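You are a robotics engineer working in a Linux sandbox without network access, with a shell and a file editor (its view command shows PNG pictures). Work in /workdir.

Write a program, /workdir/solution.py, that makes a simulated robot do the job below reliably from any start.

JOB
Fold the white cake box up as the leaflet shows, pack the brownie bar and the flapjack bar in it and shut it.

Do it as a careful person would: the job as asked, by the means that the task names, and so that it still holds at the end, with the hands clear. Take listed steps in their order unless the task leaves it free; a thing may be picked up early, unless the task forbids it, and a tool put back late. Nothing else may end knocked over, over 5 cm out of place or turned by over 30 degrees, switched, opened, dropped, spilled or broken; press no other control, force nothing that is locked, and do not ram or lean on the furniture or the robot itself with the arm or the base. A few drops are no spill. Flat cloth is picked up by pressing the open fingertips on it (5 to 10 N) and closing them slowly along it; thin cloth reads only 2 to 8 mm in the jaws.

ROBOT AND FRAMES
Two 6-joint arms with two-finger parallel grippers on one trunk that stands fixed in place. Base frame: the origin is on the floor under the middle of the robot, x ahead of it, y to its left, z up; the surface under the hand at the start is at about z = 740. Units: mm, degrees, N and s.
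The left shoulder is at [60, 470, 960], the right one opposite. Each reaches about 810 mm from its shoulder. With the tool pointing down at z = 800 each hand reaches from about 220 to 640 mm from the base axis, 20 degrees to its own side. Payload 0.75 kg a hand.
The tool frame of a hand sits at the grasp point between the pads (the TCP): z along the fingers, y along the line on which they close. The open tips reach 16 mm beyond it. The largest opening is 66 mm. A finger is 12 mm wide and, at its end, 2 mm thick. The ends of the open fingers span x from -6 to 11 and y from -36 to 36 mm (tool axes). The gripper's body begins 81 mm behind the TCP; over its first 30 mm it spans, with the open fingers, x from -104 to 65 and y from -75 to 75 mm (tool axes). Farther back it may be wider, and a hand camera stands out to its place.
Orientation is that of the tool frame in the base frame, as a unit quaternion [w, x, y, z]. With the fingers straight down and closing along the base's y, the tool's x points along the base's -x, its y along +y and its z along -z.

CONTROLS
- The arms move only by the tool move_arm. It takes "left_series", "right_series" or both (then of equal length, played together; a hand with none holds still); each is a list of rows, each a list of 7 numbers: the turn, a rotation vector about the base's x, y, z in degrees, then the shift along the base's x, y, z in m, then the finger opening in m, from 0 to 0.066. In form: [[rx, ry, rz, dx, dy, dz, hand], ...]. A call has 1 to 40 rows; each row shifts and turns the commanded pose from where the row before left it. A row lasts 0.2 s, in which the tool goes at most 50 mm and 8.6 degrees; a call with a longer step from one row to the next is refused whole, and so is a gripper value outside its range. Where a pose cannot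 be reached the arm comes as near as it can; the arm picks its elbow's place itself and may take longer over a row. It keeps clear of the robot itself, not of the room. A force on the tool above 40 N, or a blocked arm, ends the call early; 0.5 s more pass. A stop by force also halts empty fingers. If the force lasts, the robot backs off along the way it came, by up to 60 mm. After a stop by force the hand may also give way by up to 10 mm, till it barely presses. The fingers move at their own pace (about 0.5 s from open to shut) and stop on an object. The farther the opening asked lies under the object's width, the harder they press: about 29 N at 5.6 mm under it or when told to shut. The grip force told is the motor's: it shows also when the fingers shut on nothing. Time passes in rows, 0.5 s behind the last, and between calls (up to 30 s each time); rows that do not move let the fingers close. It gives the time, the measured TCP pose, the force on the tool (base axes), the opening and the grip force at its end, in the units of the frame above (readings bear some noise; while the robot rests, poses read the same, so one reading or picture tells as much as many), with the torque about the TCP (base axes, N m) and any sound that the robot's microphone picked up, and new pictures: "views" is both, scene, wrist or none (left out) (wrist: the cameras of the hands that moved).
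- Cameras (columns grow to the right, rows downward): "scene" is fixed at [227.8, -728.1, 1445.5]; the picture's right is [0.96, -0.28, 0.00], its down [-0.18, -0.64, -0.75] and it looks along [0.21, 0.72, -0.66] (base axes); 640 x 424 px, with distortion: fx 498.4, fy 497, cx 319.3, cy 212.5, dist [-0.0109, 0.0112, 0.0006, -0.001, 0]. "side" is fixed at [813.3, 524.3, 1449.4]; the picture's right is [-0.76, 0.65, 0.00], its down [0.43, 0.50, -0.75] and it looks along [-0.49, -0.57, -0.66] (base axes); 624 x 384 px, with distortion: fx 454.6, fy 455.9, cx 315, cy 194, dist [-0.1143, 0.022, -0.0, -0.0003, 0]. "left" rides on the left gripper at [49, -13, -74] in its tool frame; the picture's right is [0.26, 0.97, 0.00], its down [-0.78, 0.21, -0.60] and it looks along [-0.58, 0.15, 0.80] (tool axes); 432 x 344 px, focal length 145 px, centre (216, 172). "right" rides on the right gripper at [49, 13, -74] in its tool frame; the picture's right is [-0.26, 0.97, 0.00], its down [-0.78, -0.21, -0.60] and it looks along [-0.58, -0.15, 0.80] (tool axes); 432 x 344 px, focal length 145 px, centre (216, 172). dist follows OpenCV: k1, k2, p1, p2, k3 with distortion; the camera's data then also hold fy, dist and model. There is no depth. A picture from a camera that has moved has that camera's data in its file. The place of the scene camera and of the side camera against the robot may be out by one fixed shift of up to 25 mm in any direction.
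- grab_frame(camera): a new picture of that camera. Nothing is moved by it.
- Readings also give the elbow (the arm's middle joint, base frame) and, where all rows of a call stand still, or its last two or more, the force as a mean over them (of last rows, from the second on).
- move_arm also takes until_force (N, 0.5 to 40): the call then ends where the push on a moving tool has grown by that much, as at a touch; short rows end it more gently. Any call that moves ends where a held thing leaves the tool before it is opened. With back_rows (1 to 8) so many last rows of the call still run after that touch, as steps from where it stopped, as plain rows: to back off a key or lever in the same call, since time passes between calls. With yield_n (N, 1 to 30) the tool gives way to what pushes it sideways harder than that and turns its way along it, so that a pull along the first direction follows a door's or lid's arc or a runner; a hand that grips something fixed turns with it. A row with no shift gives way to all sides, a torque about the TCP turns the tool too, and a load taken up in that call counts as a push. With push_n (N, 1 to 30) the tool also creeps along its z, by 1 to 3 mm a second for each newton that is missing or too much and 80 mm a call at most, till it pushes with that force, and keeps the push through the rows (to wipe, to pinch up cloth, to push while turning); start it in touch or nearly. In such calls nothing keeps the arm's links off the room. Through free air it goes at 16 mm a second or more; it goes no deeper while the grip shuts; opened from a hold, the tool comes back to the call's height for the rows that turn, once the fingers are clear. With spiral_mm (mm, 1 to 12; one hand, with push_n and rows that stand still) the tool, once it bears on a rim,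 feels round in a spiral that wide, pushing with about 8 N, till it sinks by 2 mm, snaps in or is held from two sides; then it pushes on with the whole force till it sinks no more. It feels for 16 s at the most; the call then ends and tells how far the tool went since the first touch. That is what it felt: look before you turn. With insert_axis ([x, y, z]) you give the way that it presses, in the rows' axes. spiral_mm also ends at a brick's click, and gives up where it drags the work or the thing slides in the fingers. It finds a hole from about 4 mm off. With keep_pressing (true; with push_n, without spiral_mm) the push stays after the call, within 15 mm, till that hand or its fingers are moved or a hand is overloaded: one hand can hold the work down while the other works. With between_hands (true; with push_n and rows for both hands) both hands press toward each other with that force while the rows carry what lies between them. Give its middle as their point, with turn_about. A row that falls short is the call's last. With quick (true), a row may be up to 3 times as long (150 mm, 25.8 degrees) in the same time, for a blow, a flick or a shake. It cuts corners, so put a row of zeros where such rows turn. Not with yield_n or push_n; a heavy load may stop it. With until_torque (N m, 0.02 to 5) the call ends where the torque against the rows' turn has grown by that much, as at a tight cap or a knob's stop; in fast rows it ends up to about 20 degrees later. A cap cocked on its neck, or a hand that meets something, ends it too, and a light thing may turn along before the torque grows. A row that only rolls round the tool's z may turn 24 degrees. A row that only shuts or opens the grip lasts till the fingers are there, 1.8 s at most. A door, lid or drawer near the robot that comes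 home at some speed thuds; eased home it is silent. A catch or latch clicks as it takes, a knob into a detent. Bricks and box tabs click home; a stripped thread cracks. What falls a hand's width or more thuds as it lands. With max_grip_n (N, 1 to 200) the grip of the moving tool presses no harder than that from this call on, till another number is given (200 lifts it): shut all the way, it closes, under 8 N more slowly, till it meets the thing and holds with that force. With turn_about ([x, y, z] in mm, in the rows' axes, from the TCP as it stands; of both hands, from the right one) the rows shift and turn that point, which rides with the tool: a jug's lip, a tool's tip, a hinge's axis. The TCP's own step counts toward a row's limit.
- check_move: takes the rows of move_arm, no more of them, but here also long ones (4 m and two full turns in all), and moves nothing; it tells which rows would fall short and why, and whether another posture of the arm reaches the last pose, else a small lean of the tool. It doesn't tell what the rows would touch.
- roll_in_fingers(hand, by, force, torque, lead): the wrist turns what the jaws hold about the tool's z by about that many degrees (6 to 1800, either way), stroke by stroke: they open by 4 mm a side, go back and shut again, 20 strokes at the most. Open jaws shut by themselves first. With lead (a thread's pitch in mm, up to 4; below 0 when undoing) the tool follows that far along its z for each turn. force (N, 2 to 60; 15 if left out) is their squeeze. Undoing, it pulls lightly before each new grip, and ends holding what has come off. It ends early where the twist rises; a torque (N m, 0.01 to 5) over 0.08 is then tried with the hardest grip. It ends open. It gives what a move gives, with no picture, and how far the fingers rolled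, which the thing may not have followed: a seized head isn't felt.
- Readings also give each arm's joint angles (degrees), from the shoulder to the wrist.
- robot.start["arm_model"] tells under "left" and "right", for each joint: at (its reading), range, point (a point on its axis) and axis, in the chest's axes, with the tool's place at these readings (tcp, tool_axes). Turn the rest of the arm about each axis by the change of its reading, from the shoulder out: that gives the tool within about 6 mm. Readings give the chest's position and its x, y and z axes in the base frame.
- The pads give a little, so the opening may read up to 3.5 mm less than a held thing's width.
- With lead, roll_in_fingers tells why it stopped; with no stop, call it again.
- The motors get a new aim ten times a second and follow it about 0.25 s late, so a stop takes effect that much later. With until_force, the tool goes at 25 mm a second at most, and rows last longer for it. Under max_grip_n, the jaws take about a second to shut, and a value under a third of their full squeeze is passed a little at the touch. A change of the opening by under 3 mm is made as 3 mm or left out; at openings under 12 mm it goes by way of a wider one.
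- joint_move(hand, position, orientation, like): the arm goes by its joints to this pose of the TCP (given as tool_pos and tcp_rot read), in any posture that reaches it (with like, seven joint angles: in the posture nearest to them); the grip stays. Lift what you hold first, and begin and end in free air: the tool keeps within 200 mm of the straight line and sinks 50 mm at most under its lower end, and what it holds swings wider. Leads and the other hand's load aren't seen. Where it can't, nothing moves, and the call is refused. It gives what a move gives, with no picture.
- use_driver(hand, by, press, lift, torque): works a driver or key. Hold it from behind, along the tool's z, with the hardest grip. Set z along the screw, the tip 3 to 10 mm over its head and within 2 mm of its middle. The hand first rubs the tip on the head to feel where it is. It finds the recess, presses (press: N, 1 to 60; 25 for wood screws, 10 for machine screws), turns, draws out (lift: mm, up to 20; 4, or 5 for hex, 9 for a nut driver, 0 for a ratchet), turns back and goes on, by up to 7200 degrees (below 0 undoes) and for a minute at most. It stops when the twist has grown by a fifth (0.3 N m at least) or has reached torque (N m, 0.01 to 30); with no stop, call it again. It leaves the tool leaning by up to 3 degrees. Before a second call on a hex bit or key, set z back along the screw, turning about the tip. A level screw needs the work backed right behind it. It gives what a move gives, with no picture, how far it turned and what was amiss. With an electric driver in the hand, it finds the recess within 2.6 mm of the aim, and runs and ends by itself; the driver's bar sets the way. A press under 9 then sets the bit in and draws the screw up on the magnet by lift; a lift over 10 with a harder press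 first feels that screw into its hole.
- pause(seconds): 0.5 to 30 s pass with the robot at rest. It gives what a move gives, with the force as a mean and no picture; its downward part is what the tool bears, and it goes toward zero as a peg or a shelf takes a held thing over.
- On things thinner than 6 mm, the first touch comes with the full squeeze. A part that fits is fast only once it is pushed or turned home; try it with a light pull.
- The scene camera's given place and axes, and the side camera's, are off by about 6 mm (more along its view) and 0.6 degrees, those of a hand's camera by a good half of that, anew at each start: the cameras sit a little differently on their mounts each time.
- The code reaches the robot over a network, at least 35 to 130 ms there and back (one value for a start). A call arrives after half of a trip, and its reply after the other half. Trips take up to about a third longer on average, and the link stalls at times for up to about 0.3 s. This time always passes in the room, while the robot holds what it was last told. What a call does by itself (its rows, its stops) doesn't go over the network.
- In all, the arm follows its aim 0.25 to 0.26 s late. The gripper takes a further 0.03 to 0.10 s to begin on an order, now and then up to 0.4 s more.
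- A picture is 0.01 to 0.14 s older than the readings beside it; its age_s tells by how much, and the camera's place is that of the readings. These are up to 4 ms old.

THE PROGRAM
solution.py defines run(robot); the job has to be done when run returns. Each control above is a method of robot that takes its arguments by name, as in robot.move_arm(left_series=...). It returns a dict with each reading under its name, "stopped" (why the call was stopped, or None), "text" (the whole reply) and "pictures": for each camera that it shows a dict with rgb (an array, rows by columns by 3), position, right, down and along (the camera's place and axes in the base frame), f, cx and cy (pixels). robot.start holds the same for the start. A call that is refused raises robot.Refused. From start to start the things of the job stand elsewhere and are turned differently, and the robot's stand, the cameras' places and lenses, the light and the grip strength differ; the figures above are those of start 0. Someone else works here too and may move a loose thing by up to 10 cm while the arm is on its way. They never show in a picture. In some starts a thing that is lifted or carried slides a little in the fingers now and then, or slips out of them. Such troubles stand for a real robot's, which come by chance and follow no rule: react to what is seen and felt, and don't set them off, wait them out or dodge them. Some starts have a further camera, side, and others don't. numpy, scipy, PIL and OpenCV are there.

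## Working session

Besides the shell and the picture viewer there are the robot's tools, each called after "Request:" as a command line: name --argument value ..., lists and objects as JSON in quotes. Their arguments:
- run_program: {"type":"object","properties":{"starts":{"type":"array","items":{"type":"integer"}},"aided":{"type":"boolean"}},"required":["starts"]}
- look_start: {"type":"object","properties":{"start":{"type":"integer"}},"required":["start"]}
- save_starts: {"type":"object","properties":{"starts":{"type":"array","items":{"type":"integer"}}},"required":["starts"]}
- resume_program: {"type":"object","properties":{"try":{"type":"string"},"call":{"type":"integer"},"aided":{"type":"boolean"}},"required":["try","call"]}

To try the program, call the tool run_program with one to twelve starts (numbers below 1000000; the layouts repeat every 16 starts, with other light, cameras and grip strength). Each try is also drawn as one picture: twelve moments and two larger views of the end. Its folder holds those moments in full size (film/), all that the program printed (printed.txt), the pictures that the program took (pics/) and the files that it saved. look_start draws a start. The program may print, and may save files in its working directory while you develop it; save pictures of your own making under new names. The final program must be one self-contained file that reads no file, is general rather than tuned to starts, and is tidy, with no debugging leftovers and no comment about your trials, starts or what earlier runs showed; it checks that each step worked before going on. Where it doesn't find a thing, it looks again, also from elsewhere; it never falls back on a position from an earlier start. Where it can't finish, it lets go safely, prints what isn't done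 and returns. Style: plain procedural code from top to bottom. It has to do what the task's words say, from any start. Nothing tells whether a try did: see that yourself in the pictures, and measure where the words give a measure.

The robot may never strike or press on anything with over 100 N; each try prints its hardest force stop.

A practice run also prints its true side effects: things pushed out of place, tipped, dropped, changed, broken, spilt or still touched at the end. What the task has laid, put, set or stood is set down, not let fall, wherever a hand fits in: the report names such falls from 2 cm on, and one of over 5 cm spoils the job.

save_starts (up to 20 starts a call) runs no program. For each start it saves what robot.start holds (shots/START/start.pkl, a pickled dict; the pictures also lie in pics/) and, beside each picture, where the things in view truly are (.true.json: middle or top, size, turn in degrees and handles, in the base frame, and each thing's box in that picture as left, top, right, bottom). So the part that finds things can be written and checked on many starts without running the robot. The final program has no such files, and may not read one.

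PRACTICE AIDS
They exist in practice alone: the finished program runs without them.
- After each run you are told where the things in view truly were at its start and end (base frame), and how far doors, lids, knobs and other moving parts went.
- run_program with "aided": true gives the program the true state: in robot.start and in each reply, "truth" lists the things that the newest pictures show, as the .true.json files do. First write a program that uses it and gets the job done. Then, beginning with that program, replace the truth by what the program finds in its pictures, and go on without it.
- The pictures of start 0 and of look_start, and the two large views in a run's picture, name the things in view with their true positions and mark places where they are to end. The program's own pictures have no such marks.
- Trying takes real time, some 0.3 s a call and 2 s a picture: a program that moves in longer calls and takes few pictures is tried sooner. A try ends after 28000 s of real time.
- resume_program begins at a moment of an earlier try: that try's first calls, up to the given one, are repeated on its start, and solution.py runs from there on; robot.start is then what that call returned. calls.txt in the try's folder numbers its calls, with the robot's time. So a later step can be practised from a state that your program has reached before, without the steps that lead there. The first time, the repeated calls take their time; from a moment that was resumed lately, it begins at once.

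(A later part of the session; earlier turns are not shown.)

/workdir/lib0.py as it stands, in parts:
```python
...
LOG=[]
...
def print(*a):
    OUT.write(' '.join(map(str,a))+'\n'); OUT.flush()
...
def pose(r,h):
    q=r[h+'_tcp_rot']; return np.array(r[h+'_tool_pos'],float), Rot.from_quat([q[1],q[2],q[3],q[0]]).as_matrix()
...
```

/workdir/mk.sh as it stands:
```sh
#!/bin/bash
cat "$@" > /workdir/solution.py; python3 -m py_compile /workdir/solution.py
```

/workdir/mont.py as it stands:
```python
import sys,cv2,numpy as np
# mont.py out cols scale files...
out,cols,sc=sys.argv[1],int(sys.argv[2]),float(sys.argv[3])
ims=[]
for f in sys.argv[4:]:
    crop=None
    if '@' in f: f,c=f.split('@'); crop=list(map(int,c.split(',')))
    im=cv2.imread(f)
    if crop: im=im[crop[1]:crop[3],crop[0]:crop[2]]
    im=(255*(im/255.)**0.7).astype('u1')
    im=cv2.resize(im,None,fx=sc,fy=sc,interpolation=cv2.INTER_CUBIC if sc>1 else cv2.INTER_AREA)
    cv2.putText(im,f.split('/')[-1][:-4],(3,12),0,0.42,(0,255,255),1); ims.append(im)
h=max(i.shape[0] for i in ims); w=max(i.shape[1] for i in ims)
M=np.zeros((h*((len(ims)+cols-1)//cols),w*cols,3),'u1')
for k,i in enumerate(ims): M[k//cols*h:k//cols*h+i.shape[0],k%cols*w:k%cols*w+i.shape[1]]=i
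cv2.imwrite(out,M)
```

```bash
cd /workdir; cat > core.py <<'E'
import numpy as np
import cv2
from scipy.ndimage import map_coordinates
from scipy.optimize import least_squares
from scipy.spatial.transform import Rotation

# ---------------------------------------------------------------- geometry

HANDS = ("left", "right")
TABLE = 740.0
TIP = np.array([3.5, 0.0, 16.0])            # middle of the shut fingers' edge, tool frame
JOINTS = [0, 1, 3, 4, 5, 6]                 # the readings list a fixed joint too
state = {}


class Failed(Exception):
    """A step could not be done."""


def unit(v):
    v = np.asarray(v, float)
    return v / np.linalg.norm(v)


def turn(rotvec):
    return cv2.Rodrigues(np.asarray(rotvec, float))[0]


def rotvec(R):
    return Rotation.from_matrix(R).as_rotvec()


def frame(z, y):
    """Tool axes with the fingers along z, closing as nearly along y as can be."""
    z = unit(z)
    y = unit(y - z * np.dot(y, z))
    return np.column_stack([np.cross(y, z), y, z])


def read_pose(reply, hand):
    w, x, y, z = reply[hand + "_tcp_rot"]
    return np.array(reply[hand + "_tool_pos"], float), Rotation.from_quat([x, y, z, w]).as_matrix()


# ---------------------------------------------------------------- arm model

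def forward(arm, q):
    """TCP, tool axes, joint points and joint axes at the joint angles q."""
    R, t, points, axes = np.eye(3), np.zeros(3), np.empty((6, 3)), np.empty((6, 3))
    for i in range(6):
        points[i], axes[i] = R @ arm["point"][i] + t, R @ arm["axis"][i]
        R = R @ turn(arm["axis"][i] * (q[i] - arm["at"][i]))
        t = points[i] - R @ arm["point"][i]
    return R @ arm["tcp"] + t, R @ arm["axes"], points, axes


def inverse(arm, p, R, q):
    """Joint angles near q for a pose, and the distance that is left."""
    q = q.copy()
    for _ in range(40):
        p0, R0, points, axes = forward(arm, q)
        error = np.concatenate([p - p0, 200 * cv2.Rodrigues(R @ R0.T)[0].ravel()])
        if np.abs(error).max() < 0.01:
            break
        J = np.vstack([np.cross(axes, p0 - points).T, 200 * axes.T])
        step = np.linalg.solve(J.T @ J + np.eye(6), J.T @ error)
        q = np.clip(q + step * min(1, 0.4 / (np.abs(step).max() + 1e-12)), *arm["range"].T)
    return q, np.linalg.norm(error)


def gravity(arm, q):
    """Rough torque of the arm's own weight at each joint, N m."""
    p, R, points, axes = forward(arm, q)
    masses = ((1, 0.8, 0.3 * points[1] + 0.7 * points[2]), (2, 0.32, (points[2] + points[3]) / 2),
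              (3, 0.41, 0.3 * points[3] + 0.7 * points[4]), (4, 0.12, (points[4] + points[5]) / 2),
              (5, 0.6, p + R @ [-20, 0, -105]))
    torque = np.zeros(6)
    for last, mass, at in masses:
        lever = at - points[:last + 1]
        torque[:last + 1] += 0.00981 * mass * (axes[:last + 1, 1] * lever[:, 0] - axes[:last + 1, 0] * lever[:, 1])
    return torque


def true_pose(arm, q, cal=None):
    """Where the TCP really is at the joint readings q.  cal: joint zeros, tilt and shift of the foot, camera mount."""
    cal = arm["cal"] if cal is None else cal
    p, R = forward(arm, q + np.radians(cal[:6]))[:2]
    tilt, foot = turn(np.radians(cal[6:9])), arm["point"][1]
    return foot + tilt @ (p - foot) + cal[9:12], tilt @ R


def joints_for(arm, p, R, q):
    """Joint readings at which the TCP really has this pose."""
    cal = arm["cal"]
    tilt, foot, zero = turn(np.radians(cal[6:9])), arm["point"][1], np.radians(cal[:6])
    q, left = inverse(arm, foot + tilt.T @ (p - foot - cal[9:12]), tilt.T @ R, q + zero)
    return q - zero, left


def take_readings(reply):
    for hand in HANDS:
        arm = state[hand]
        if hand + "_tool_pos" in reply:
            q = np.radians(np.array(reply[hand + "_joint angles"])[JOINTS])
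            p, R = read_pose(reply, hand)
            for _ in range(2):
                p0, R0, points, axes = forward(arm, q)
                J = np.vstack([np.cross(axes, p0 - points).T, 80 * axes.T])
                q = q + np.linalg.solve(J.T @ J + 1500 * np.eye(6), J.T @ np.r_[p - p0, 80 * rotvec(R @ R0.T)])
            arm["q"], arm["width"] = q, reply[hand + "_width"]
            arm["force"] = np.array(reply[hand + "_wrist_force"])
    return reply


def set_up(robot):
    state.clear()
    state["robot"] = robot
    start = robot.start
    chest, axes = np.array(start["chest position"], float), np.array(start["chest axes"], float)
    for hand in HANDS:
        model = start["arm_model"][hand]
        state[hand] = {
            "at": np.radians(np.array(model["at"])[JOINTS]),
            "range": np.radians(np.array(model["range"])[JOINTS]),
            "point": np.array(model["point"])[JOINTS] + [0, 0, round(chest[2])],
            "axis": np.array([unit(a) for a in np.array(model["axis"])[JOINTS]]),
            "tcp": np.array(model["tcp"]) + [0, 0, round(chest[2])],
            "axes": Rotation.from_matrix(np.array(model["tool_axes"]).T).as_matrix(),
            "cal": np.zeros(18),
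            "lead": np.zeros((2, 6)),
            "opening": float(start[hand + "_width"])}
    take_readings(start)
    for hand in HANDS:
        arm = state[hand]
        arm["aim"] = arm["q"] + dead_band(arm, arm["q"]).mean(0)
        arm["goal"] = true_pose(arm, arm["q"])


# ---------------------------------------------------------------- motion

def dead_band(arm, q):
    """How far the command has to lead each joint to move it down (row 0) and up (row 1)."""
    torque = gravity(arm, q)
    sag = -torque * [0, -0.21, -0.12, -0.5, -0.1, 0] * -1
    friction = np.array([0.18, 0.45 + 0.1 * abs(torque[1]), 0.55, 0.2, 0.27, 0.25])
    return np.radians([sag - friction, sag + friction]) + arm["lead"]


def interpolate(hand, way, step, degrees):
    """Poses in short steps from the hand's last goal through the (position, axes, opening) waypoints."""
    arm = state[hand]
    (p0, R0), w0, poses = arm["goal"], arm["opening"], []
    for p, R, w in way:
        p, R, w = p0 if p is None else np.asarray(p, float), R0 if R is None else R, w0 if w is None else w
        rv = rotvec(R @ R0.T)
        a, b = p0 + R0 @ TIP, p + R @ TIP
        n = max(1, int(np.ceil(max(np.linalg.norm(b - a) / step, np.degrees(np.linalg.norm(rv)) / degrees) - 1e-6)))
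        for t in np.arange(1, n + 1) / n:
            Rt = turn(rv * t) @ R0
            poses.append((a + t * (b - a) - Rt @ TIP, Rt, w))
        p0, R0, w0 = p, R, w
    return poses


def rows_for(hand, poses):
    """move_arm rows that lead the joints through the poses, with their friction fed forward."""
    arm = state[hand]
    q, at, aim, rows = arm["q"], arm["q"].copy(), arm["aim"].copy(), []
    p0, R0 = forward(arm, aim)[:2]
    way = np.zeros(6)
    for p, R, w in poses:
        q, left = joints_for(arm, p, R, q)
        if left > 3:
            raise Failed("the %s hand can't reach %s" % (hand, np.round(p)))
        band = dead_band(arm, q)
        moved = np.abs(q - at) > np.radians([0.04, 0.05, 0.08, 0.15, 0.1, 0.2])
        way = np.where(moved, np.sign(q - at), way)
        at = np.where(moved, q, at)
        aim = np.where(moved, q + np.where(way > 0, band[1], band[0]), np.clip(aim, at + band[0], at + band[1]))
        p1, R1 = forward(arm, aim)[:2]
        rv = np.degrees(rotvec(R1 @ R0.T))
        n = int(max(np.linalg.norm(p1 - p0) / 48, np.linalg.norm(rv) / 8.4)) + 1
        rows += [[*(rv / n).tolist(), *((p1 - p0) / n / 1000).tolist(), min(66.0, max(0.0, float(w))) / 1000]] * n
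        p0, R0 = p1, R1
    return rows, {"aim": aim, "wanted": q, "way": way, "goal": poses[-1][:2], "opening": poses[-1][2]}


def move(left=None, right=None, step=25.0, degrees=6.0, free=True, **options):
    """Move the hands through their waypoints; in free air the friction estimate learns from the result."""
    series, plans = {}, {}
    for hand, way in (("left", left), ("right", right)):
        if way is not None:
            way = [way] if isinstance(way, tuple) else way
            series[hand], plans[hand] = rows_for(hand, interpolate(hand, way, step, degrees))
    count = max(len(rows) for rows in series.values()) + 1
    for hand, rows in series.items():
        rows += [[0.0] * 6 + [rows[-1][6]]] * (count - len(rows))
    views = options.pop("views", None)
    for first in range(0, count, 40):
        if views and first + 40 >= count:
            options["views"] = views
        reply = take_readings(state["robot"].move_arm(
            **{hand + "_series": rows[first:first + 40] for hand, rows in series.items()}, **options))
        if reply["stopped"]:
            break
    for hand, plan in plans.items():
        arm = state[hand]
        arm.update(plan)
        if reply["stopped"]:
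            arm["aim"] = arm["q"] + dead_band(arm, arm["q"]).mean(0)
            arm["goal"] = true_pose(arm, arm["q"])
        elif free:
            miss = np.clip(plan["wanted"] - arm["q"], -0.03, 0.03)
            arm["lead"] += miss * np.where(plan["way"] == [[-1], [1]], 0.8, 0.4) * (plan["way"] != 0)
    return reply


def tip_of(hand):
    p, R = true_pose(state[hand], state[hand]["q"])
    return p + R @ TIP


def miss_of(hand):
    p, R = state[hand]["goal"]
    return tip_of(hand) - (p + R @ TIP)


def settle(*hands, within=1.2, tries=4):
    """Repeat the last goal till the fingertips are on it."""
    for _ in range(tries):
        off = [hand for hand in hands if np.linalg.norm(miss_of(hand)) > within]
        if not off:
            break
        move(**{hand: (None, None, None) for hand in off})
E
python3 - <<'E'
s=open('/workdir/core.py').read()
s=s.replace("sag = -torque * [0, -0.21, -0.12, -0.5, -0.1, 0] * -1","sag = -torque * [0, 0.21, 0.12, 0.5, 0.1, 0]")
open('/workdir/core.py','w').write(s)
import pickle,numpy as np,sys
sys.path.insert(0,'/workdir')
CAL=pickle.load(open('/workdir/CAL.pkl','rb'))
d={}
for (s,h),(x,C,Rc) in CAL.items(): d[s,h]=np.r_[x[:6],x[24:30],x[18:24]].round(2).tolist()
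print(d)
open('/workdir/calfix.py','w').write('CALFIX='+repr(d)+'\n')
E
cat > dev.py <<'E'

# ---------------------------------------------------------------- development helpers
import pickle, time
np.set_printoptions(precision=1, suppress=True, linewidth=200)
OUT = open('out.txt', 'w'); LOG = []; NCALL = [0]
def say(*a):
    OUT.write(' '.join(map(str, a)) + '\n'); OUT.flush()
def truth(r):
    t = r.get('truth', [])
    if isinstance(t, dict): t = t['things']
    return {a['name'].replace('white cake box ', '').replace('white cake ', ''): a for a in t}
SHORT = {'right side': 'RS', 'left side': 'LS', 'right front ear': 'RFE', 'left front ear': 'LFE', 'right back ear': 'RBE', 'left back ear': 'LBE', 'front wall': 'FW', 'wall top': 'WT', 'inner wall': 'IW', 'back wall': 'BW', 'lid': 'LID', 'right lid wing': 'RW', 'left lid wing': 'LW', 'lid flap': 'LF'}
def angles(r):
    t = truth(r); b = t.get('box', {})
    return f"box {b.get('centre')} {b.get('yaw')} {b.get('tilt')} " + ' '.join(f"{s}={t[k]['now']:.0f}" for k, s in SHORT.items() if k in t and abs(t[k]['now']) > 0.6)
class Spy:
    def __init__(s, robot): s.robot = robot; s.start = robot.start; s.Refused = robot.Refused
    def __getattr__(s, n):
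        def f(**k):
            r = getattr(s.robot, n)(**k); NCALL[0] += 1
            if r.get('pictures'): LOG.append((NCALL[0], r))
            if r.get('stopped'): say('  STOP', NCALL[0], r['stopped'][:150])
            if 'sound' in r.get('text', '') or 'click' in r.get('text', ''): say('  SOUND', NCALL[0], [l for l in r['text'].split('\n') if 'sound' in l or 'click' in l])
            s.last = r
            return r
        return f
def tell(tag, *hands):
    r = state['robot'].last
    say(f"#{NCALL[0]} {tag}", *[f"{h[0].upper()} tip={to_box(tip_of(h))} miss={state['box'][1].T @ miss_of(h)} F={(state['box'][1].T @ state[h]['force']).round()} q5={np.degrees(state[h]['q'][4]):.0f}" for h in hands], angles(r) if r.get('pictures') else '')
def dump():
    pickle.dump(LOG, open('log.pkl', 'wb'))
    pickle.dump({k: v for k, v in state.items() if k != 'robot'}, open('state.pkl', 'wb'))
E
cat > exp/h.py <<'E'
def set_box(x,y,yaw): state['box']=(np.array([x,y,TABLE]),turn([0,0,np.radians(yaw)]))
def to_box(p): return state['box'][1].T@(p-state['box'][0])
def at(p,z,y,w=None,side=0):
    c,B=state['box']; R=B@frame(z,y); ww=w if w is not None else 0
    return (c+B@np.array(p,float)-R@(TIP+[0,side*ww/2,0]),R,w)
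def begin10(robot):
    robot=Spy(robot); set_up(robot)
    for h in HANDS: state[h]['cal']=np.array(CALFIX[10,h]); state[h]['goal']=true_pose(state[h],state[h]['q'])
    set_box(425,-81,-4.5); return robot
E
cat > exp/e5.py <<'E'
def run(robot):
    robot=begin10(robot)
    zl,yl=[0.15,-0.45,-1],[-1,0,0]; zr,yr=[0.25,0.05,-1],[1,0,0]
    try:
        move(left=at([10,60,60],zl,yl,0),right=at([-150,-50,60],zr,yr,66,-1)); tell('pre',*HANDS)
        move(left=at([10,60,20],zl,yl,0),right=at([-150,-50,20],zr,yr,66,-1),step=10); tell('pre',*HANDS)
        settle(*HANDS); tell('set',*HANDS)
        for z in (12,8,5,2,-1,-4,-7):
            move(left=at([10,60,z],zl,yl,0),right=at([-150,-50,max(z-2,-3)],zr,yr,66,-1),step=3,free=z>6); tell(f'z{z}',*HANDS)
        for x in (-143,-137,-133,-129,-125):
            move(right=at([x,-50,-2],zr,yr,66,-1),step=2,free=False,views='both'); tell(f'x{x}','right')
        for a in (5,10,20,30,45,60,75,90):
            a=np.radians(a); r=44
            move(right=at([-81.5-r*np.cos(a),-50,r*np.sin(a)],zr,yr,66,-1),step=2,free=False,views='both'); tell(f'a','right')
    finally: dump()
E
./mk.sh core.py dev.py calfix.py exp/h.py exp/e5.py
```

```text
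{(10, 'right'): [-0.22, -0.32, -0.51, 1.12, -1.19, 2.76, 0.1, 0.39, -0.22, -7.32, 0.12, 0.26, 1.44, 4.82, 0.35, -0.16, 0.39, -0.8], (10, 'left'): [0.39, 0.17, 0.04, -2.43, -0.63, 0.47, 0.18, -0.09, -0.39, -2.03, -0.23, 0.85, 1.63, -1.81, 0.21, -0.34, -0.15, -0.08], (15, 'right'): [-0.14, 0.03, -0.11, 1.58, -1.41, 2.07, 0.07, -0.19, -0.14, -2.76, 0.17, 1.92, -5.38, -0.4, 6.45, 0.54, 0.19, 0.18], (15, 'left'): [0.47, 0.08, -0.11, -2.91, -2.25, 0.21, -0.04, 0.2, -0.47, -3.77, -0.78, 1.47, 0.09, -0.38, -1.34, 0.09, -0.35, -1.57]}
```

Request:
run_program --starts '[10]' --aided true

```text
start 10: the program ran to its end; ended at 38 s after 26 calls; force stops 0; side effects: cake box is still touched; picture: runs/006_start10/film.png
truly, at the start (base frame, mm): white cake box middle [425.0, -81.0, 741.0], turned 176.0 degrees; brownie bar middle [322.0, 174.0, 749.0], turned -9.0 degrees; white cake box inside top [425.0, -83.0, 743.0], turned 176.0 degrees; flapjack bar middle [457.0, 212.0, 749.0], turned -56.0 degrees; white cake box right side middle [317.0, -73.0, 741.0], turned to -0.0 degrees (shut 90.0, open 0.0); white cake box right back ear middle [309.0, -185.0, 741.0], turned to 0.0 degrees (shut 90.0, open 0.0); white cake box inner wall middle [439.0, 91.0, 741.0], turned to -0.0 degrees (shut 90.0, open 0.0); white cake box back wall middle [417.0, -194.0, 741.0], turned to -0.0 degrees (shut 90.0, open 0.0); white cake box right front ear middle [326.0, 39.0, 741.0], turned to -0.0 degrees (shut 90.0, open 0.0); white cake box wall top middle [436.0, 61.0, 741.0], turned to -0.0 degrees (shut 90.0, open 0.0); white cake box front wall middle [434.0, 32.0, 741.0], turned to -0.0 degrees (shut 90.0, open 0.0); white cake box right lid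 wing middle [311.0, -298.0, 741.0], turned to 0.0 degrees (shut 90.0, open 0.0); white cake box left side middle [533.0, -90.0, 741.0], turned to -0.0 degrees (shut 90.0, open 0.0); white cake box lid middle [408.0, -302.0, 741.0], turned to 0.0 degrees (shut 90.0, open 0.0); white cake box left back ear middle [524.0, -202.0, 741.0], turned to 0.0 degrees (shut 90.0, open 0.0); white cake box left front ear middle [542.0, 23.0, 741.0], turned to -0.0 degrees (shut 90.0, open 0.0)
truly, at the end (base frame, mm): white cake box middle [432.0, -86.0, 741.0], turned 177.0 degrees; brownie bar middle [322.0, 174.0, 749.0], turned -9.0 degrees; white cake box inside top [432.0, -88.0, 743.0], turned 177.0 degrees; flapjack bar middle [457.0, 212.0, 749.0], turned -56.0 degrees; white cake box front wall middle [438.0, 27.0, 742.0], turned to 0.0 degrees (shut 90.0, open 0.0); white cake box wall top middle [439.0, 57.0, 742.0], turned to -0.0 degrees (shut 90.0, open 0.0); white cake box right side middle [324.0, -80.0, 742.0], turned to 1.3 degrees (shut 90.0, open 0.0); white cake box right back ear middle [318.0, -193.0, 742.0], turned to 0.0 degrees (shut 90.0, open 0.0); white cake box inner wall middle [441.0, 86.0, 742.0], turned to -0.0 degrees (shut 90.0, open 0.0); white cake box left front ear middle [546.0, 20.0, 742.0], turned to 0.0 degrees (shut 90.0, open 0.0); white cake box back wall middle [426.0, -199.0, 741.0], turned to -0.0 degrees (shut 90.0, open 0.0); white cake box left side middle [540.0, -92.0, 742.0], turned to 0.0 degrees (shut 90.0, open 0.0); white cake box right front ear middle [330.0, 32.0, 742.0], turned to 0.0 degrees (shut 90.0, open 0.0); white cake box right lid wing middle [322.0, -305.0, 742.0], turned to 0.0 degrees (shut 90.0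, open 0.0); white cake box left back ear middle [534.0, -205.0, 742.0], turned to 0.0 degrees (shut 90.0, open 0.0); white cake box lid middle [420.0, -307.0, 741.0], turned to -0.0 degrees (shut 90.0, open 0.0)
truly, parts that move: white cake box right side turns from 90 (shut) to 0 (open) degrees: -0 at the start, -0 to 1.4 on the way, 1.3 at the end; white cake box right back ear turns from 90 (shut) to 0 (open) degrees: 0 at the start, 0 to 0 on the way, 0 at the end; white cake box inner wall turns from 90 (shut) to 0 (open) degrees: -0 at the start, -0 to -0 on the way, -0 at the end; white cake box back wall turns from 90 (shut) to 0 (open) degrees: -0 at the start, -0 to -0 on the way, -0 at the end; white cake box right front ear turns from 90 (shut) to 0 (open) degrees: -0 at the start, -0 to -0 on the way, 0 at the end; white cake box wall top turns from 90 (shut) to 0 (open) degrees: -0 at the start, -0 to -0 on the way, -0 at the end; white cake box front wall turns from 90 (shut) to 0 (open) degrees: -0 at the start, -0 to -0 on the way, 0 at the end; white cake box right lid wing turns from 90 (shut) to 0 (open) degrees: 0 at the start, 0 to 0 on the way, 0 at the end
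```

```bash
cd /workdir; cat runs/006_start10/out.txt
```

```text
#1 pre L tip=[ 9.8 59.5 58.5] miss=[-0.2 -0.5 -1.5] F=[-13.  13.   3.] q5=45 R tip=[-117.7  -51.2   64.5] miss=[ 0.3 -0.8 -3.5] F=[ 1. -0.  5.] q5=41 
#2 pre L tip=[ 7.3 59.9 15. ] miss=[-2.7 -0.1 -5. ] F=[-5.  4.  5.] q5=40 R tip=[-118.5  -49.9   26.9] miss=[-0.6  0.5 -1.1] F=[2. 3. 6.] q5=36 
#6 set L tip=[ 9.6 60.2 20.9] miss=[-0.4  0.2  0.9] F=[ 9. -8. -7.] q5=41 R tip=[-116.9  -49.1   28.8] miss=[1.1 1.3 0.9] F=[ -6. -11.   4.] q5=36 
#7 z12 L tip=[10.9 58.6 14.5] miss=[ 0.9 -1.4  2.5] F=[-13.  14.   5.] q5=40 R tip=[-118.3  -49.8   17.8] miss=[-0.3  0.6 -0.2] F=[1. 3. 5.] q5=35 
#8 z8 L tip=[ 9.5 60.4  8.3] miss=[-0.5  0.4  0.3] F=[ 1. -2.  4.] q5=39 R tip=[-116.9  -52.7   12.5] miss=[ 1.1 -2.3 -1.5] F=[-3. -3.  5.] q5=34 
#9 z5 L tip=[ 9.4 61.1  5.7] miss=[-0.6  1.1  0.7] F=[-12.  13.   6.] q5=39 R tip=[-116.9  -48.5   12.1] miss=[1.1 1.9 1.1] F=[-1. -5.  4.] q5=34 
#10 z2 L tip=[10.2 60.3  5.6] miss=[0.2 0.3 3.6] F=[-14.  13.   8.] q5=39 R tip=[-117.4  -47.5   11.6] miss=[0.6 2.9 3.6] F=[ 1.  7. 12.] q5=33 
#11 z-1 L tip=[11.6 58.   5.2] miss=[ 1.6 -2.   6.2] F=[-10.   8.   9.] q5=39 R tip=[-117.2  -47.4   11.8] miss=[0.8 3.  6.8] F=[-2.  2. 17.] q5=33 
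#12 z-4 L tip=[13.2 56.5  5.4] miss=[ 3.2 -3.5  9.4] F=[-6.  4. 10.] q5=39 R tip=[-117.2  -47.2   11.7] miss=[0.8 3.2 6.7] F=[-1.  4. 16.] q5=33 
#13 z-7 L tip=[13.1 56.5  5.3] miss=[ 3.1 -3.5 12.3] F=[-2.  2. 13.] q5=39 R tip=[-117.3  -47.4   11.7] miss=[0.7 3.  6.7] F=[-1.  3. 16.] q5=33 
#14 x-143 R tip=[-117.2  -46.4   11.4] miss=[-6.2  4.   5.4] F=[-14. -16.  16.] q5=34 box [428.0, -85.0, 741.0] 175.0 0 
#15 x-137 R tip=[-113.5  -44.8   11.5] miss=[-8.5  5.6  5.5] F=[-16. -16.  16.] q5=34 box [428.0, -86.0, 741.0] 175.0 0 
#16 x-133 R tip=[-109.8  -44.    11.6] miss=[-8.8  6.4  5.6] F=[-16. -14.  18.] q5=34 box [428.0, -86.0, 741.0] 175.0 0 
#17 x-129 R tip=[-106.5  -43.5   11.5] miss=[-9.5  6.9  5.6] F=[-17. -11.  17.] q5=34 box [428.0, -86.0, 741.0] 175.0 0 
#18 x-125 R tip=[-101.8  -43.    11.6] miss=[-8.8  7.4  5.6] F=[-16. -13.  14.] q5=34 box [428.0, -86.0, 741.0] 175.0 0 
#19 a R tip=[-94.6 -47.3  11.8] miss=[-1.3  3.1 -0. ] F=[-4. -2. -7.] q5=34 box [431.0, -86.0, 741.0] 177.0 0 
#20 a R tip=[-94.3 -49.   14.6] miss=[-1.5  1.4 -1. ] F=[ 4. 10. -9.] q5=35 box [432.0, -86.0, 741.0] 177.0 0 RS=1
#21 a R tip=[-91.2 -48.2  23.3] miss=[-0.3  2.2  0.2] F=[-1. -2. -9.] q5=36 box [432.0, -86.0, 741.0] 177.0 0 RS=1
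#22 a R tip=[-87.9 -48.4  30.4] miss=[-0.3  2.   0.4] F=[-2. -2. -9.] q5=37 box [432.0, -86.0, 741.0] 177.0 0 RS=1
#23 a R tip=[-80.3 -48.7  40.4] miss=[0.3 1.7 1.3] F=[-1. -0. -9.] q5=39 box [432.0, -86.0, 741.0] 177.0 0 RS=1
#24 a R tip=[-71.6 -47.6  46.1] miss=[-0.1  2.8 -0. ] F=[-2. -1. -9.] q5=39 box [432.0, -86.0, 741.0] 177.0 0 RS=1
#25 a R tip=[-60.  -49.   52.3] miss=[0.8 1.4 1.8] F=[ -7. -11.   2.] q5=41 box [432.0, -86.0, 741.0] 177.0 0 RS=1
#26 a R tip=[-49.8 -48.4  54.3] miss=[-0.3  2.   2.3] F=[ -8. -10.   3.] q5=42 box [432.0, -86.0, 741.0] 177.0 0 RS=1
```

```bash
cd /workdir; P=runs/006_start10/pics; ls $P | grep right.png | tr '\n' ' '; python3 mont.py v/a.png 4 2 $(ls $P/*right.png | sed -n '2p;4p;5p;6p;7p;8p;9p;10p' | sed 's/$/@120,100,320,260/')
```

```text
000_right.png 017_right.png 018_right.png 019_right.png 020_right.png 021_right.png 022_right.png 023_right.png 024_right.png 025_right.png 026_right.png 027_right.png 028_right.png 029_right.png 
```

View /workdir/v/a.png

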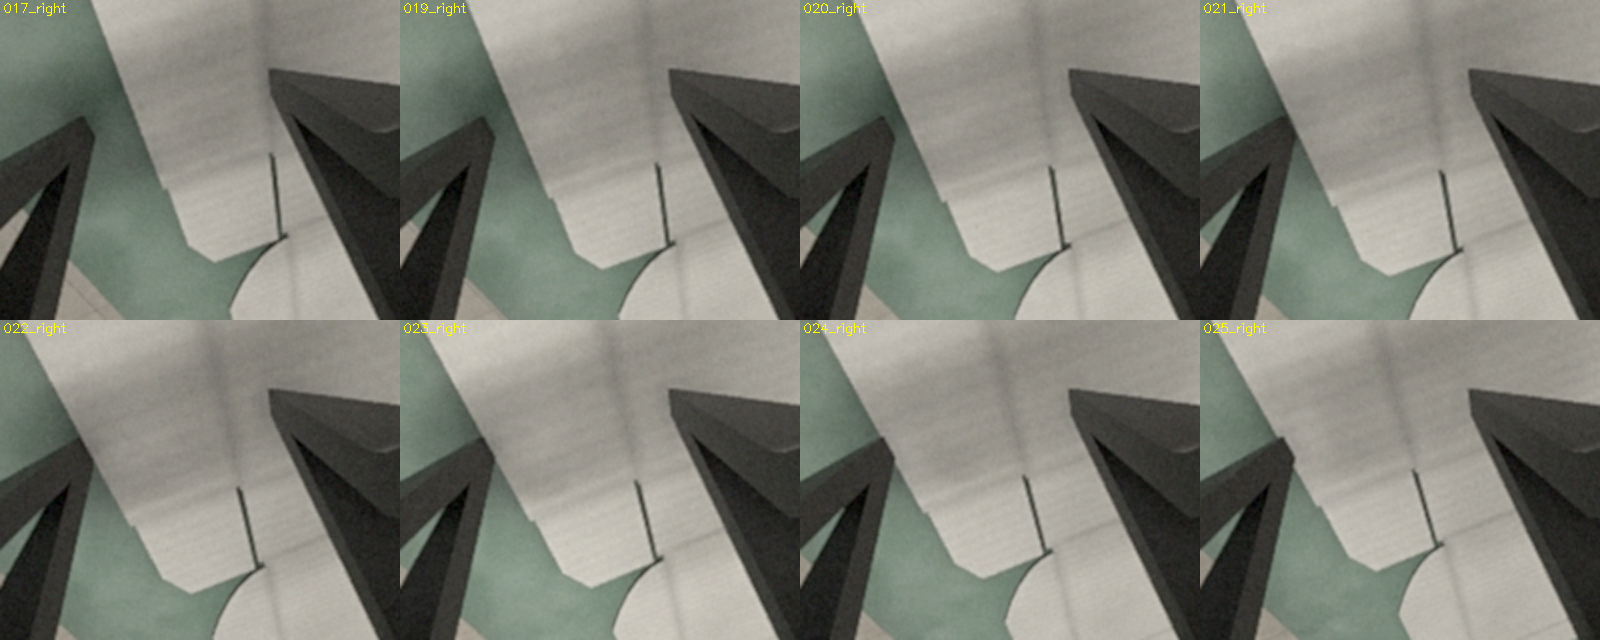

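```bash
cd /workdir; cat >> exp/h.py <<'E'
def rebox():
    r=state['robot'].grab_frame(camera='scene'); t=truth(r); b=t['box']; yaw=b['yaw']+180
    if 'lid' in t and abs(t['lid']['now'])<5 and abs(t['back wall']['now'])<5:
        v=np.array(b['centre'])-t['lid']['centre']; yaw=np.degrees(np.arctan2(-v[0],v[1]))
    set_box(*b['centre'][:2],yaw); say('  rebox',angles(r))
def press(hand,p,z,y,w=0,depth=6):
    p=np.array(p,float)
    move(**{hand:at([*p[:2],p[2]+50],z,y,w)}); move(**{hand:at([*p[:2],p[2]+12],z,y,w)},step=8); settle(hand,within=1.5,tries=2)
    move(**{hand:at([*p[:2],p[2]-depth],z,y,w)},step=3,free=False); tell('press',hand)
E
cat > exp/e6.py <<'E'
def run(robot):
    robot=begin10(robot)
    zl,yl=[0.3,-0.45,-1],[-1,0,0]
    try:
        press('left',[0,40,5],zl,yl,depth=10)
        for tilt,Y in ((0.3,20),(0.7,20)):
            rebox()
            zr,yr=[tilt,0.3,-1],[1,0,tilt]
            move(right=at([-150,Y,50],zr,yr,66,-1)); move(right=at([-146,Y,12],zr,yr,66,-1),step=8); settle('right',tries=2); tell('set',*HANDS)
            move(right=at([-146,Y,0],zr,yr,66,-1),step=3,free=False); tell('down','right')
            for x in (-130,-120,-110):
                move(right=at([x,Y,0],zr,yr,66,-1),step=2,free=False,views='both'); tell(f'x{x}',*HANDS)
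            for z in (4,8,14,22):
                move(right=at([-110,Y,z],zr,yr,66,-1),step=1.5,free=False,views='both'); tell(f'z{z}',*HANDS)
            move(right=[at([-150,Y,22],zr,yr,66,-1),at([-150,Y,50],zr,yr,66,-1)],step=5,views='both'); tell('out','right')
    finally: dump()
E
./mk.sh core.py dev.py calfix.py exp/h.py exp/e6.py
```

```text
(no output)
```

Request:
run_program --starts '[10]' --aided true

```text
start 10: the program crashed; ended at 36 s after 20 calls; force stops 0; side effects: cake box is still touched; picture: runs/007_start10/film.png
truly, at the start (base frame, mm): white cake box middle [425.0, -81.0, 741.0], turned 176.0 degrees; brownie bar middle [322.0, 174.0, 749.0], turned -9.0 degrees; white cake box inside top [425.0, -83.0, 743.0], turned 176.0 degrees; flapjack bar middle [457.0, 212.0, 749.0], turned -56.0 degrees; white cake box right side middle [317.0, -73.0, 741.0], turned to -0.0 degrees (shut 90.0, open 0.0); white cake box right back ear middle [309.0, -185.0, 741.0], turned to 0.0 degrees (shut 90.0, open 0.0); white cake box inner wall middle [439.0, 91.0, 741.0], turned to -0.0 degrees (shut 90.0, open 0.0); white cake box back wall middle [417.0, -194.0, 741.0], turned to -0.0 degrees (shut 90.0, open 0.0); white cake box right front ear middle [326.0, 39.0, 741.0], turned to -0.0 degrees (shut 90.0, open 0.0); white cake box wall top middle [436.0, 61.0, 741.0], turned to -0.0 degrees (shut 90.0, open 0.0); white cake box front wall middle [434.0, 32.0, 741.0], turned to -0.0 degrees (shut 90.0, open 0.0); white cake box right lid wing middle [311.0, -298.0, 741.0], turned to 0.0 degrees (shut 90.0, open 0.0); white cake box left side middle [533.0, -90.0, 741.0], turned to -0.0 degrees (shut 90.0, open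 0.0); white cake box lid middle [408.0, -302.0, 741.0], turned to 0.0 degrees (shut 90.0, open 0.0); white cake box left back ear middle [524.0, -202.0, 741.0], turned to 0.0 degrees (shut 90.0, open 0.0); white cake box left front ear middle [542.0, 23.0, 741.0], turned to -0.0 degrees (shut 90.0, open 0.0)
truly, at the end (base frame, mm): white cake box middle [448.0, -88.0, 741.0], turned 178.0 degrees; brownie bar middle [322.0, 174.0, 749.0], turned -9.0 degrees; white cake box inside top [448.0, -89.0, 743.0], turned 178.0 degrees; flapjack bar middle [457.0, 212.0, 749.0], turned -56.0 degrees; white cake box front wall middle [452.0, 25.0, 742.0], turned to 0.0 degrees (shut 90.0, open 0.0); white cake box right side middle [340.0, -84.0, 742.0], turned to 0.3 degrees (shut 90.0, open 0.0); white cake box wall top middle [453.0, 55.0, 742.0], turned to -0.0 degrees (shut 90.0, open 0.0); white cake box right front ear middle [344.0, 29.0, 742.0], turned to 0.0 degrees (shut 90.0, open 0.0); white cake box inner wall middle [454.0, 85.0, 742.0], turned to -0.0 degrees (shut 90.0, open 0.0); white cake box left side middle [556.0, -92.0, 742.0], turned to 0.0 degrees (shut 90.0, open 0.0); white cake box left front ear middle [560.0, 21.0, 742.0], turned to 0.0 degrees (shut 90.0, open 0.0); white cake box right back ear middle [336.0, -196.0, 742.0], turned to 0.0 degrees (shut 90.0, open 0.0); white cake box back wall middle [444.0, -201.0, 741.0], turned to 0.0 degrees (shut 90.0, open 0.0); white cake box left back ear middle [552.0, -204.0, 742.0], turned to 0.0 degrees (shut 90.0, open 0.0); white cake box right lid wing middle [342.0, -309.0, 742.0], turned to 0.0 degrees (shut 90.0, open 0.0); white cake box lid middle [439.0, -309.0, 741.0], turned to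 -0.0 degrees (shut 90.0, open 0.0)
truly, parts that move: white cake box right side turns from 90 (shut) to 0 (open) degrees: -0 at the start, -0 to 6.5 on the way, 0.3 at the end; white cake box right back ear turns from 90 (shut) to 0 (open) degrees: 0 at the start, 0 to 0 on the way, 0 at the end; white cake box inner wall turns from 90 (shut) to 0 (open) degrees: -0 at the start, -0 to -0 on the way, -0 at the end; white cake box back wall turns from 90 (shut) to 0 (open) degrees: -0 at the start, -0 to -0 on the way, 0 at the end; white cake box right front ear turns from 90 (shut) to 0 (open) degrees: -0 at the start, -0 to -0 on the way, 0 at the end; white cake box wall top turns from 90 (shut) to 0 (open) degrees: -0 at the start, -0 to -0 on the way, -0 at the end; white cake box front wall turns from 90 (shut) to 0 (open) degrees: -0 at the start, -0 to -0 on the way, 0 at the end; white cake box right lid wing turns from 90 (shut) to 0 (open) degrees: 0 at the start, 0 to 0 on the way, 0 at the end
Traceback (most recent call last):
  File "solution.py", line 294, in run
    move(right=at([-150,Y,50],zr,yr,66,-1)); move(right=at([-146,Y,12],zr,yr,66,-1),step=8); settle('right',tries=2); tell('set',*HANDS)
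    ~~~~^^^^^^^^^^^^^^^^^^^^^^^^^^^^^^^^^^^
  File "solution.py", line 194, in move
    series[hand], plans[hand] = rows_for(hand, interpolate(hand, way, step, degrees))
                                ~~~~~~~~^^^^^^^^^^^^^^^^^^^^^^^^^^^^^^^^^^^^^^^^^^^^^
  File "solution.py", line 174, in rows_for
    raise Failed("the %s hand can't reach %s" % (hand, np.round(p)))
<run_path>.Failed: the right hand can't reach [309. -66. 815.]
```

```bash
cd /workdir; cat runs/007_start10/out.txt
```

```text
#5 press L tip=[ 1.3 36.3  5.7] miss=[ 1.3 -3.7 10.7] F=[-10.  12.  13.] q5=29 
  rebox box [428.0, -87.0, 741.0] 175.0 0 
#10 set L tip=[-1.5 41.   5.7] miss=[ 2.1 -4.7 10.7] F=[-6.  8. 11.] q5=29 R tip=[-115.7   18.2   19.3] miss=[-1.3 -1.8 -2.2] F=[ 3.  9. -9.] q5=22 
#11 down R tip=[-113.1   21.5   15. ] miss=[1.3 1.5 5.6] F=[ -7. -13.  16.] q5=21 
#12 x-130 L tip=[-1.3 40.8  5.5] miss=[ 2.3 -4.9 10.5] F=[-5.  8. 11.] q5=29 R tip=[-104.7   25.2   14.7] miss=[-6.3  5.2  5.3] F=[-12. -13.  12.] q5=21 box [428.0, -88.0, 741.0] 175.0 0 
#13 x-120 L tip=[ 0.3 41.4  5.7] miss=[ 3.9 -4.3 10.7] F=[-3.  5.  8.] q5=29 R tip=[-99.9  27.8  14.6] miss=[-11.5   7.8   5.1] F=[-16. -15.  14.] q5=22 box [431.0, -88.0, 741.0] 175.0 0 
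#14 x-110 L tip=[ 2.7 42.7  5.8] miss=[ 6.3 -3.  10.8] F=[-1.  6.  9.] q5=29 R tip=[-92.   30.4  14.7] miss=[-13.6  10.4   5.2] F=[-17. -11.  11.] q5=22 box [438.0, -87.0, 741.0] 175.0 0 
#15 z4 L tip=[ 3.1 42.5  6. ] miss=[ 6.7 -3.2 11. ] F=[-1.  4.  7.] q5=28 R tip=[-86.9  25.5  14.4] miss=[-8.5  5.5  1. ] F=[-1. 11. -6.] q5=22 box [444.0, -87.0, 741.0] 176.0 0 
#16 z8 L tip=[ 3.  42.4  5.8] miss=[ 6.6 -3.4 10.8] F=[0. 4. 7.] q5=28 R tip=[-84.2  22.6  14.8] miss=[-5.8  2.6 -2.7] F=[-4.  1. -9.] q5=23 box [448.0, -88.0, 741.0] 178.0 0 
#17 z14 L tip=[ 3.  42.4  5.8] miss=[ 6.6 -3.4 10.8] F=[-1.  3.  8.] q5=28 R tip=[-84.1  22.1  20.3] miss=[-5.7  2.1 -3.2] F=[ -2.   4. -11.] q5=24 box [448.0, -88.0, 741.0] 178.0 0 RS=6
#18 z22 L tip=[ 3.  42.3  5.8] miss=[ 6.6 -3.5 10.8] F=[-0.  4.  8.] q5=28 R tip=[-77.8  21.   32.5] miss=[0.6 1.  1.1] F=[-0.  0. -9.] q5=25 box [448.0, -88.0, 741.0] 178.0 0 
#19 out R tip=[-120.1   21.1   59.2] miss=[-1.7  1.1 -0.3] F=[-0. -1. -8.] q5=28 box [448.0, -88.0, 741.0] 178.0 0 
  rebox box [448.0, -88.0, 741.0] 178.0 0 
```

```bash
cd /workdir; cat > exp/e7.py <<'E'
def run(robot):
    robot=begin10(robot)
    try:
        press('right',[0,30,5],[0.15,0.4,-1],[0,1,0],depth=16)
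        for tilt in (1.2,):
            rebox()
            z,y=[0,-tilt,-1],[0,-1,tilt]   # finger -1 is the low one
            y=[0,1,-tilt]; sd=1
            move(left=at([0,215,70],z,y,66,sd)); move(left=at([0,212,12],z,y,66,sd),step=8); settle('left',tries=2); tell('set',*HANDS)
            move(left=at([0,212,0],z,y,66,sd),step=3,free=False); tell('down','left')
            for Y in (200,193,186,179):
                move(left=at([0,Y,0],z,y,66,sd),step=2,free=False,views='both'); tell(f'y{Y}',*HANDS)
            for Y,Z in ((179,4),(175,8),(170,12),(160,16),(150,20)):
                move(left=at([0,Y,Z],z,y,66,sd),step=1.5,free=False,views='both'); tell(f'z{Z}',*HANDS)
    finally: dump()
E
./mk.sh core.py dev.py calfix.py exp/h.py exp/e7.py; cat > out.sh <<'E'
#!/bin/bash
d=$(ls -d /workdir/runs/* | tail -1); echo $d; cat $d/out.txt
E
chmod +x out.sh
```

```text
(no output)
```

Request:
run_program --starts '[10]' --aided true

```text
start 10: the program ran to its end; ended at 33 s after 19 calls; force stops 0; side effects: cake box is still touched; picture: runs/008_start10/film.png
truly, at the start (base frame, mm): white cake box middle [425.0, -81.0, 741.0], turned 176.0 degrees; brownie bar middle [322.0, 174.0, 749.0], turned -9.0 degrees; white cake box inside top [425.0, -83.0, 743.0], turned 176.0 degrees; flapjack bar middle [457.0, 212.0, 749.0], turned -56.0 degrees; white cake box right side middle [317.0, -73.0, 741.0], turned to -0.0 degrees (shut 90.0, open 0.0); white cake box right back ear middle [309.0, -185.0, 741.0], turned to 0.0 degrees (shut 90.0, open 0.0); white cake box inner wall middle [439.0, 91.0, 741.0], turned to -0.0 degrees (shut 90.0, open 0.0); white cake box back wall middle [417.0, -194.0, 741.0], turned to -0.0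 degrees (shut 90.0, open 0.0); white cake box right front ear middle [326.0, 39.0, 741.0], turned to -0.0 degrees (shut 90.0, open 0.0); white cake box wall top middle [436.0, 61.0, 741.0], turned to -0.0 degrees (shut 90.0, open 0.0); white cake box front wall middle [434.0, 32.0, 741.0], turned to -0.0 degrees (shut 90.0, open 0.0); white cake box right lid wing middle [311.0, -298.0, 741.0], turned to 0.0 degrees (shut 90.0, open 0.0); white cake box left side middle [533.0, -90.0, 741.0], turned to -0.0 degrees (shut 90.0, open 0.0); white cake box lid middle [408.0, -302.0, 741.0], turned to 0.0 degrees (shut 90.0, open 0.0); white cake box left back ear middle [524.0, -202.0, 741.0], turned to 0.0 degrees (shut 90.0, open 0.0); white cake box left front ear middle [542.0, 23.0, 741.0], turned to -0.0 degrees (shut 90.0, open 0.0)
truly, at the end (base frame, mm): white cake box middle [432.0, -72.0, 741.0], turned 175.0 degrees; brownie bar middle [322.0, 174.0, 749.0], turned -9.0 degrees; white cake box inside top [432.0, -74.0, 743.0], turned 175.0 degrees; flapjack bar middle [458.0, 208.0, 749.0], turned -54.0 degrees; white cake box wall top middle [444.0, 71.0, 742.0], turned to -0.0 degrees (shut 90.0, open 0.0); white cake box front wall middle [441.0, 41.0, 741.0], turned to 0.0 degrees (shut 90.0, open 0.0); white cake box inner wall middle [446.0, 100.0, 742.0], turned to 0.0 degrees (shut 90.0, open 0.0); white cake box left side middle [540.0, -81.0, 742.0], turned to 0.0 degrees (shut 90.0, open 0.0); white cake box right side middle [324.0, -63.0, 742.0], turned to 0.0 degrees (shut 90.0, open 0.0); white cake box left front ear middle [549.0, 31.0, 742.0], turned to 0.0 degrees (shut 90.0, open 0.0); white cake box right front ear middle [334.0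, 49.0, 742.0], turned to 0.0 degrees (shut 90.0, open 0.0); white cake box back wall middle [422.0, -185.0, 741.0], turned to 0.0 degrees (shut 90.0, open 0.0); white cake box left back ear middle [530.0, -193.0, 742.0], turned to 0.0 degrees (shut 90.0, open 0.0); white cake box right back ear middle [315.0, -175.0, 742.0], turned to 0.0 degrees (shut 90.0, open 0.0); white cake box lid middle [413.0, -292.0, 741.0], turned to -0.0 degrees (shut 90.0, open 0.0); white cake box left lid wing middle [510.0, -304.0, 742.0], turned to 0.0 degrees (shut 90.0, open 0.0)
truly, parts that move: white cake box right side turns from 90 (shut) to 0 (open) degrees: -0 at the start, -0 to -0 on the way, 0 at the end; white cake box right back ear turns from 90 (shut) to 0 (open) degrees: 0 at the start, 0 to 0 on the way, 0 at the end; white cake box inner wall turns from 90 (shut) to 0 (open) degrees: -0 at the start, -0 to -0 on the way, 0 at the end; white cake box back wall turns from 90 (shut) to 0 (open) degrees: -0 at the start, -0 to -0 on the way, 0 at the end; white cake box right front ear turns from 90 (shut) to 0 (open) degrees: -0 at the start, -0 to -0 on the way, 0 at the end; white cake box wall top turns from 90 (shut) to 0 (open) degrees: -0 at the start, -0 to -0 on the way, -0 at the end; white cake box front wall turns from 90 (shut) to 0 (open) degrees: -0 at the start, -0 to -0 on the way, 0 at the end; white cake box right lid wing turns from 90 (shut) to 0 (open) degrees: 0 at the start, 0 to 0 on the way, 0 at the end
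```

```bash
cd /workdir; ./out.sh
```

```text
/workdir/runs/008_start10
#4 press R tip=[ 4.9 38.7  7.2] miss=[ 4.9  8.7 18.2] F=[-10. -13.  18.] q5=29 
  rebox box [431.0, -74.0, 741.0] 175.0 0 
#9 set L tip=[ -1.2 190.6  36.3] miss=[-1.2 -0.3 -1.1] F=[-12.   3.   6.] q5=50 R tip=[-0.4 32.2  6.9] miss=[ 5.2  9.7 17.9] F=[ -7. -10.  18.] q5=29 
#10 down L tip=[  3.2 188.7  32.8] miss=[ 3.2 -2.2  7.4] F=[-12.   5.  11.] q5=50 
#11 y200 L tip=[  5.  179.9  31.2] miss=[5.  1.  5.8] F=[-10.   6.  10.] q5=49 R tip=[-0.3 32.4  6.9] miss=[ 5.3  9.9 17.9] F=[-6. -8. 18.] q5=29 box [431.0, -72.0, 741.0] 175.0 0 
#12 y193 L tip=[  2.7 172.1  30. ] miss=[2.7 0.2 4.6] F=[-9.  5.  8.] q5=49 R tip=[-0.2 32.5  6.9] miss=[ 5.4 10.  17.9] F=[-7. -8. 17.] q5=29 box [432.0, -72.0, 741.0] 175.0 0 
#13 y186 L tip=[  1.3 165.5  30. ] miss=[1.3 0.6 4.7] F=[-10.   6.   7.] q5=49 R tip=[-0.  32.3  7.2] miss=[ 5.6  9.8 18.2] F=[-5. -8. 17.] q5=29 box [432.0, -72.0, 741.0] 175.0 0 
#14 y179 L tip=[  1.5 159.9  29.7] miss=[1.5 2.1 4.4] F=[-12.   7.   8.] q5=48 R tip=[ 0.1 32.3  7.1] miss=[ 5.7  9.8 18.1] F=[-6. -8. 18.] q5=29 box [432.0, -72.0, 741.0] 175.0 0 
#15 z4 L tip=[  0.5 157.8  29.8] miss=[ 0.5 -0.1  0.5] F=[13. -5. -8.] q5=48 R tip=[ 0.1 32.4  7.2] miss=[ 5.7  9.9 18.2] F=[-5. -8. 17.] q5=29 box [432.0, -72.0, 741.0] 175.0 0 
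#16 z8 L tip=[ -0.1 154.7  32.4] miss=[-0.1  0.8 -0.9] F=[-2.  2. -6.] q5=48 R tip=[ 0.2 32.4  7.2] miss=[ 5.8  9.9 18.2] F=[-4. -7. 17.] q5=29 box [432.0, -72.0, 741.0] 175.0 0 
#17 z12 L tip=[ -1.1 149.3  37.6] miss=[-1.1  0.5  0.2] F=[-2.  3. -6.] q5=48 R tip=[ 0.1 32.5  7.2] miss=[ 5.8 10.  18.2] F=[-6. -8. 17.] q5=29 box [432.0, -72.0, 741.0] 175.0 0 
#18 z16 L tip=[ -1.4 140.   41.3] miss=[-1.4  1.1 -0. ] F=[-11.   7.   4.] q5=48 R tip=[ 0.2 32.6  7.2] miss=[ 5.8 10.1 18.2] F=[-4. -6. 17.] q5=29 box [432.0, -72.0, 741.0] 175.0 0 
#19 z20 L tip=[ -1.4 129.1  45.9] miss=[-1.4  0.2  0.5] F=[-12.   8.   5.] q5=47 R tip=[ 0.2 32.7  7.2] miss=[ 5.8 10.2 18.2] F=[-4. -5. 16.] q5=29 box [432.0, -72.0, 741.0] 175.0 0 
```

```bash
cd /workdir; P=runs/008_start10/pics; python3 mont.py v/a.png 4 2 $(ls $P/*left.png | sed -n '2,5p' | sed 's/$/@120,100,320,260/') $(ls $P/*scene.png | sed -n '3,6p' | sed 's/$/@130,150,330,310/')
```

```text
(no output)
```

View /workdir/v/a.png

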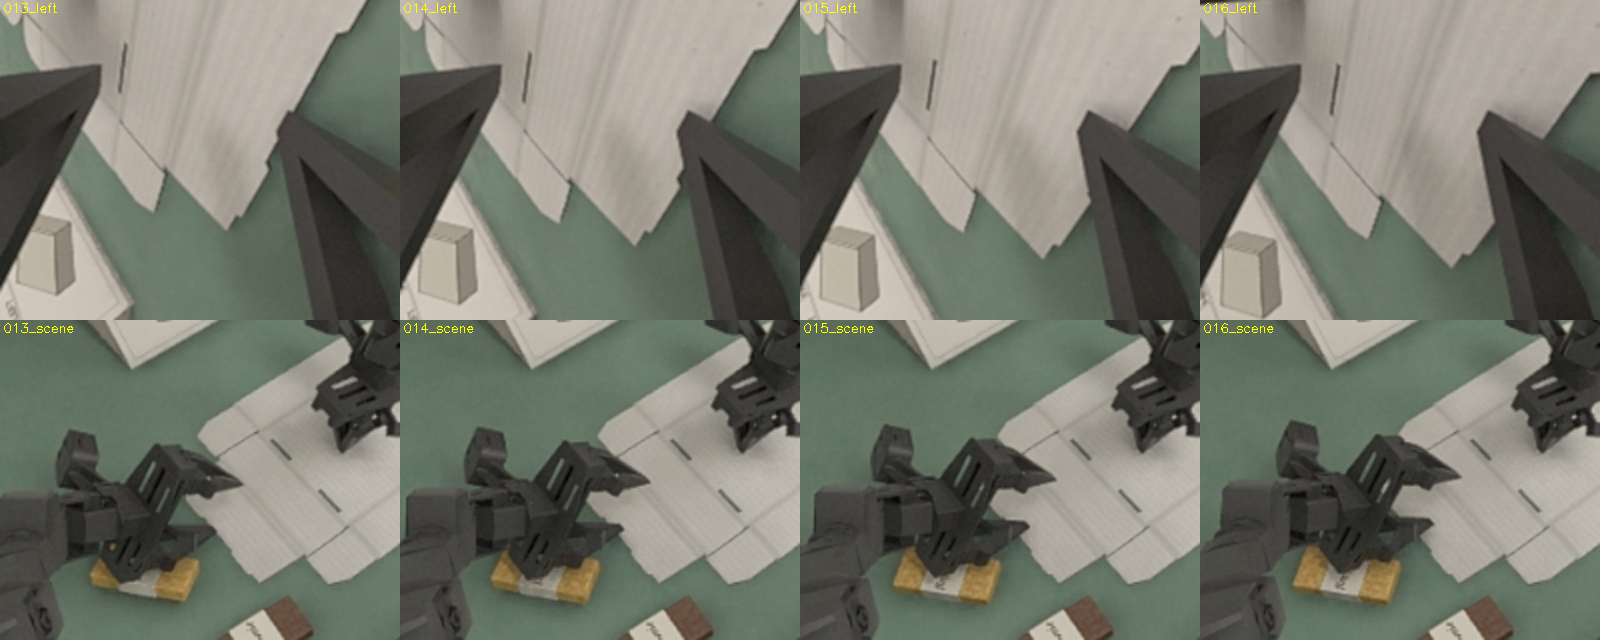

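```bash
cd /workdir; cat > exp/e8.py <<'E'
def run(robot):
    robot=begin10(robot); D=[]
    try:
        for h,p,z,y in (('right',[0,30,5],[0.15,0.4,-1],[0,1,0]),('right',[0,-200,5],[0.5,-0.1,-1],[0,1,0]),('left',[0,150,5],[-0.2,-0.6,-1],[0,1,0])):
            press(h,p,z,y,depth=2); arm=state[h]
            def rec():
                r=robot.last; D.append((h,arm['q'].copy(),arm['aim'].copy(),dead_band(arm,arm['q']),arm['force'].copy(),r[h+'_ft_torque']))
            rec()
            for d in (5,8,11,14,17,20,23):
                move(**{h:at([p[0],p[1],5-d],z,y,0)},free=False); rec(); tell('d',h)
            move(**{h:at([p[0],p[1],80],z,y,0)})
            if p[1]!=30: move(**{h:at([-60,-300 if h=='right' else 250,150],[0,0,-1],y,0)})
        pickle.dump(D,open('D.pkl','wb'))
    finally: dump()
E
./mk.sh core.py dev.py calfix.py exp/h.py exp/e8.py
```

```text
(no output)
```

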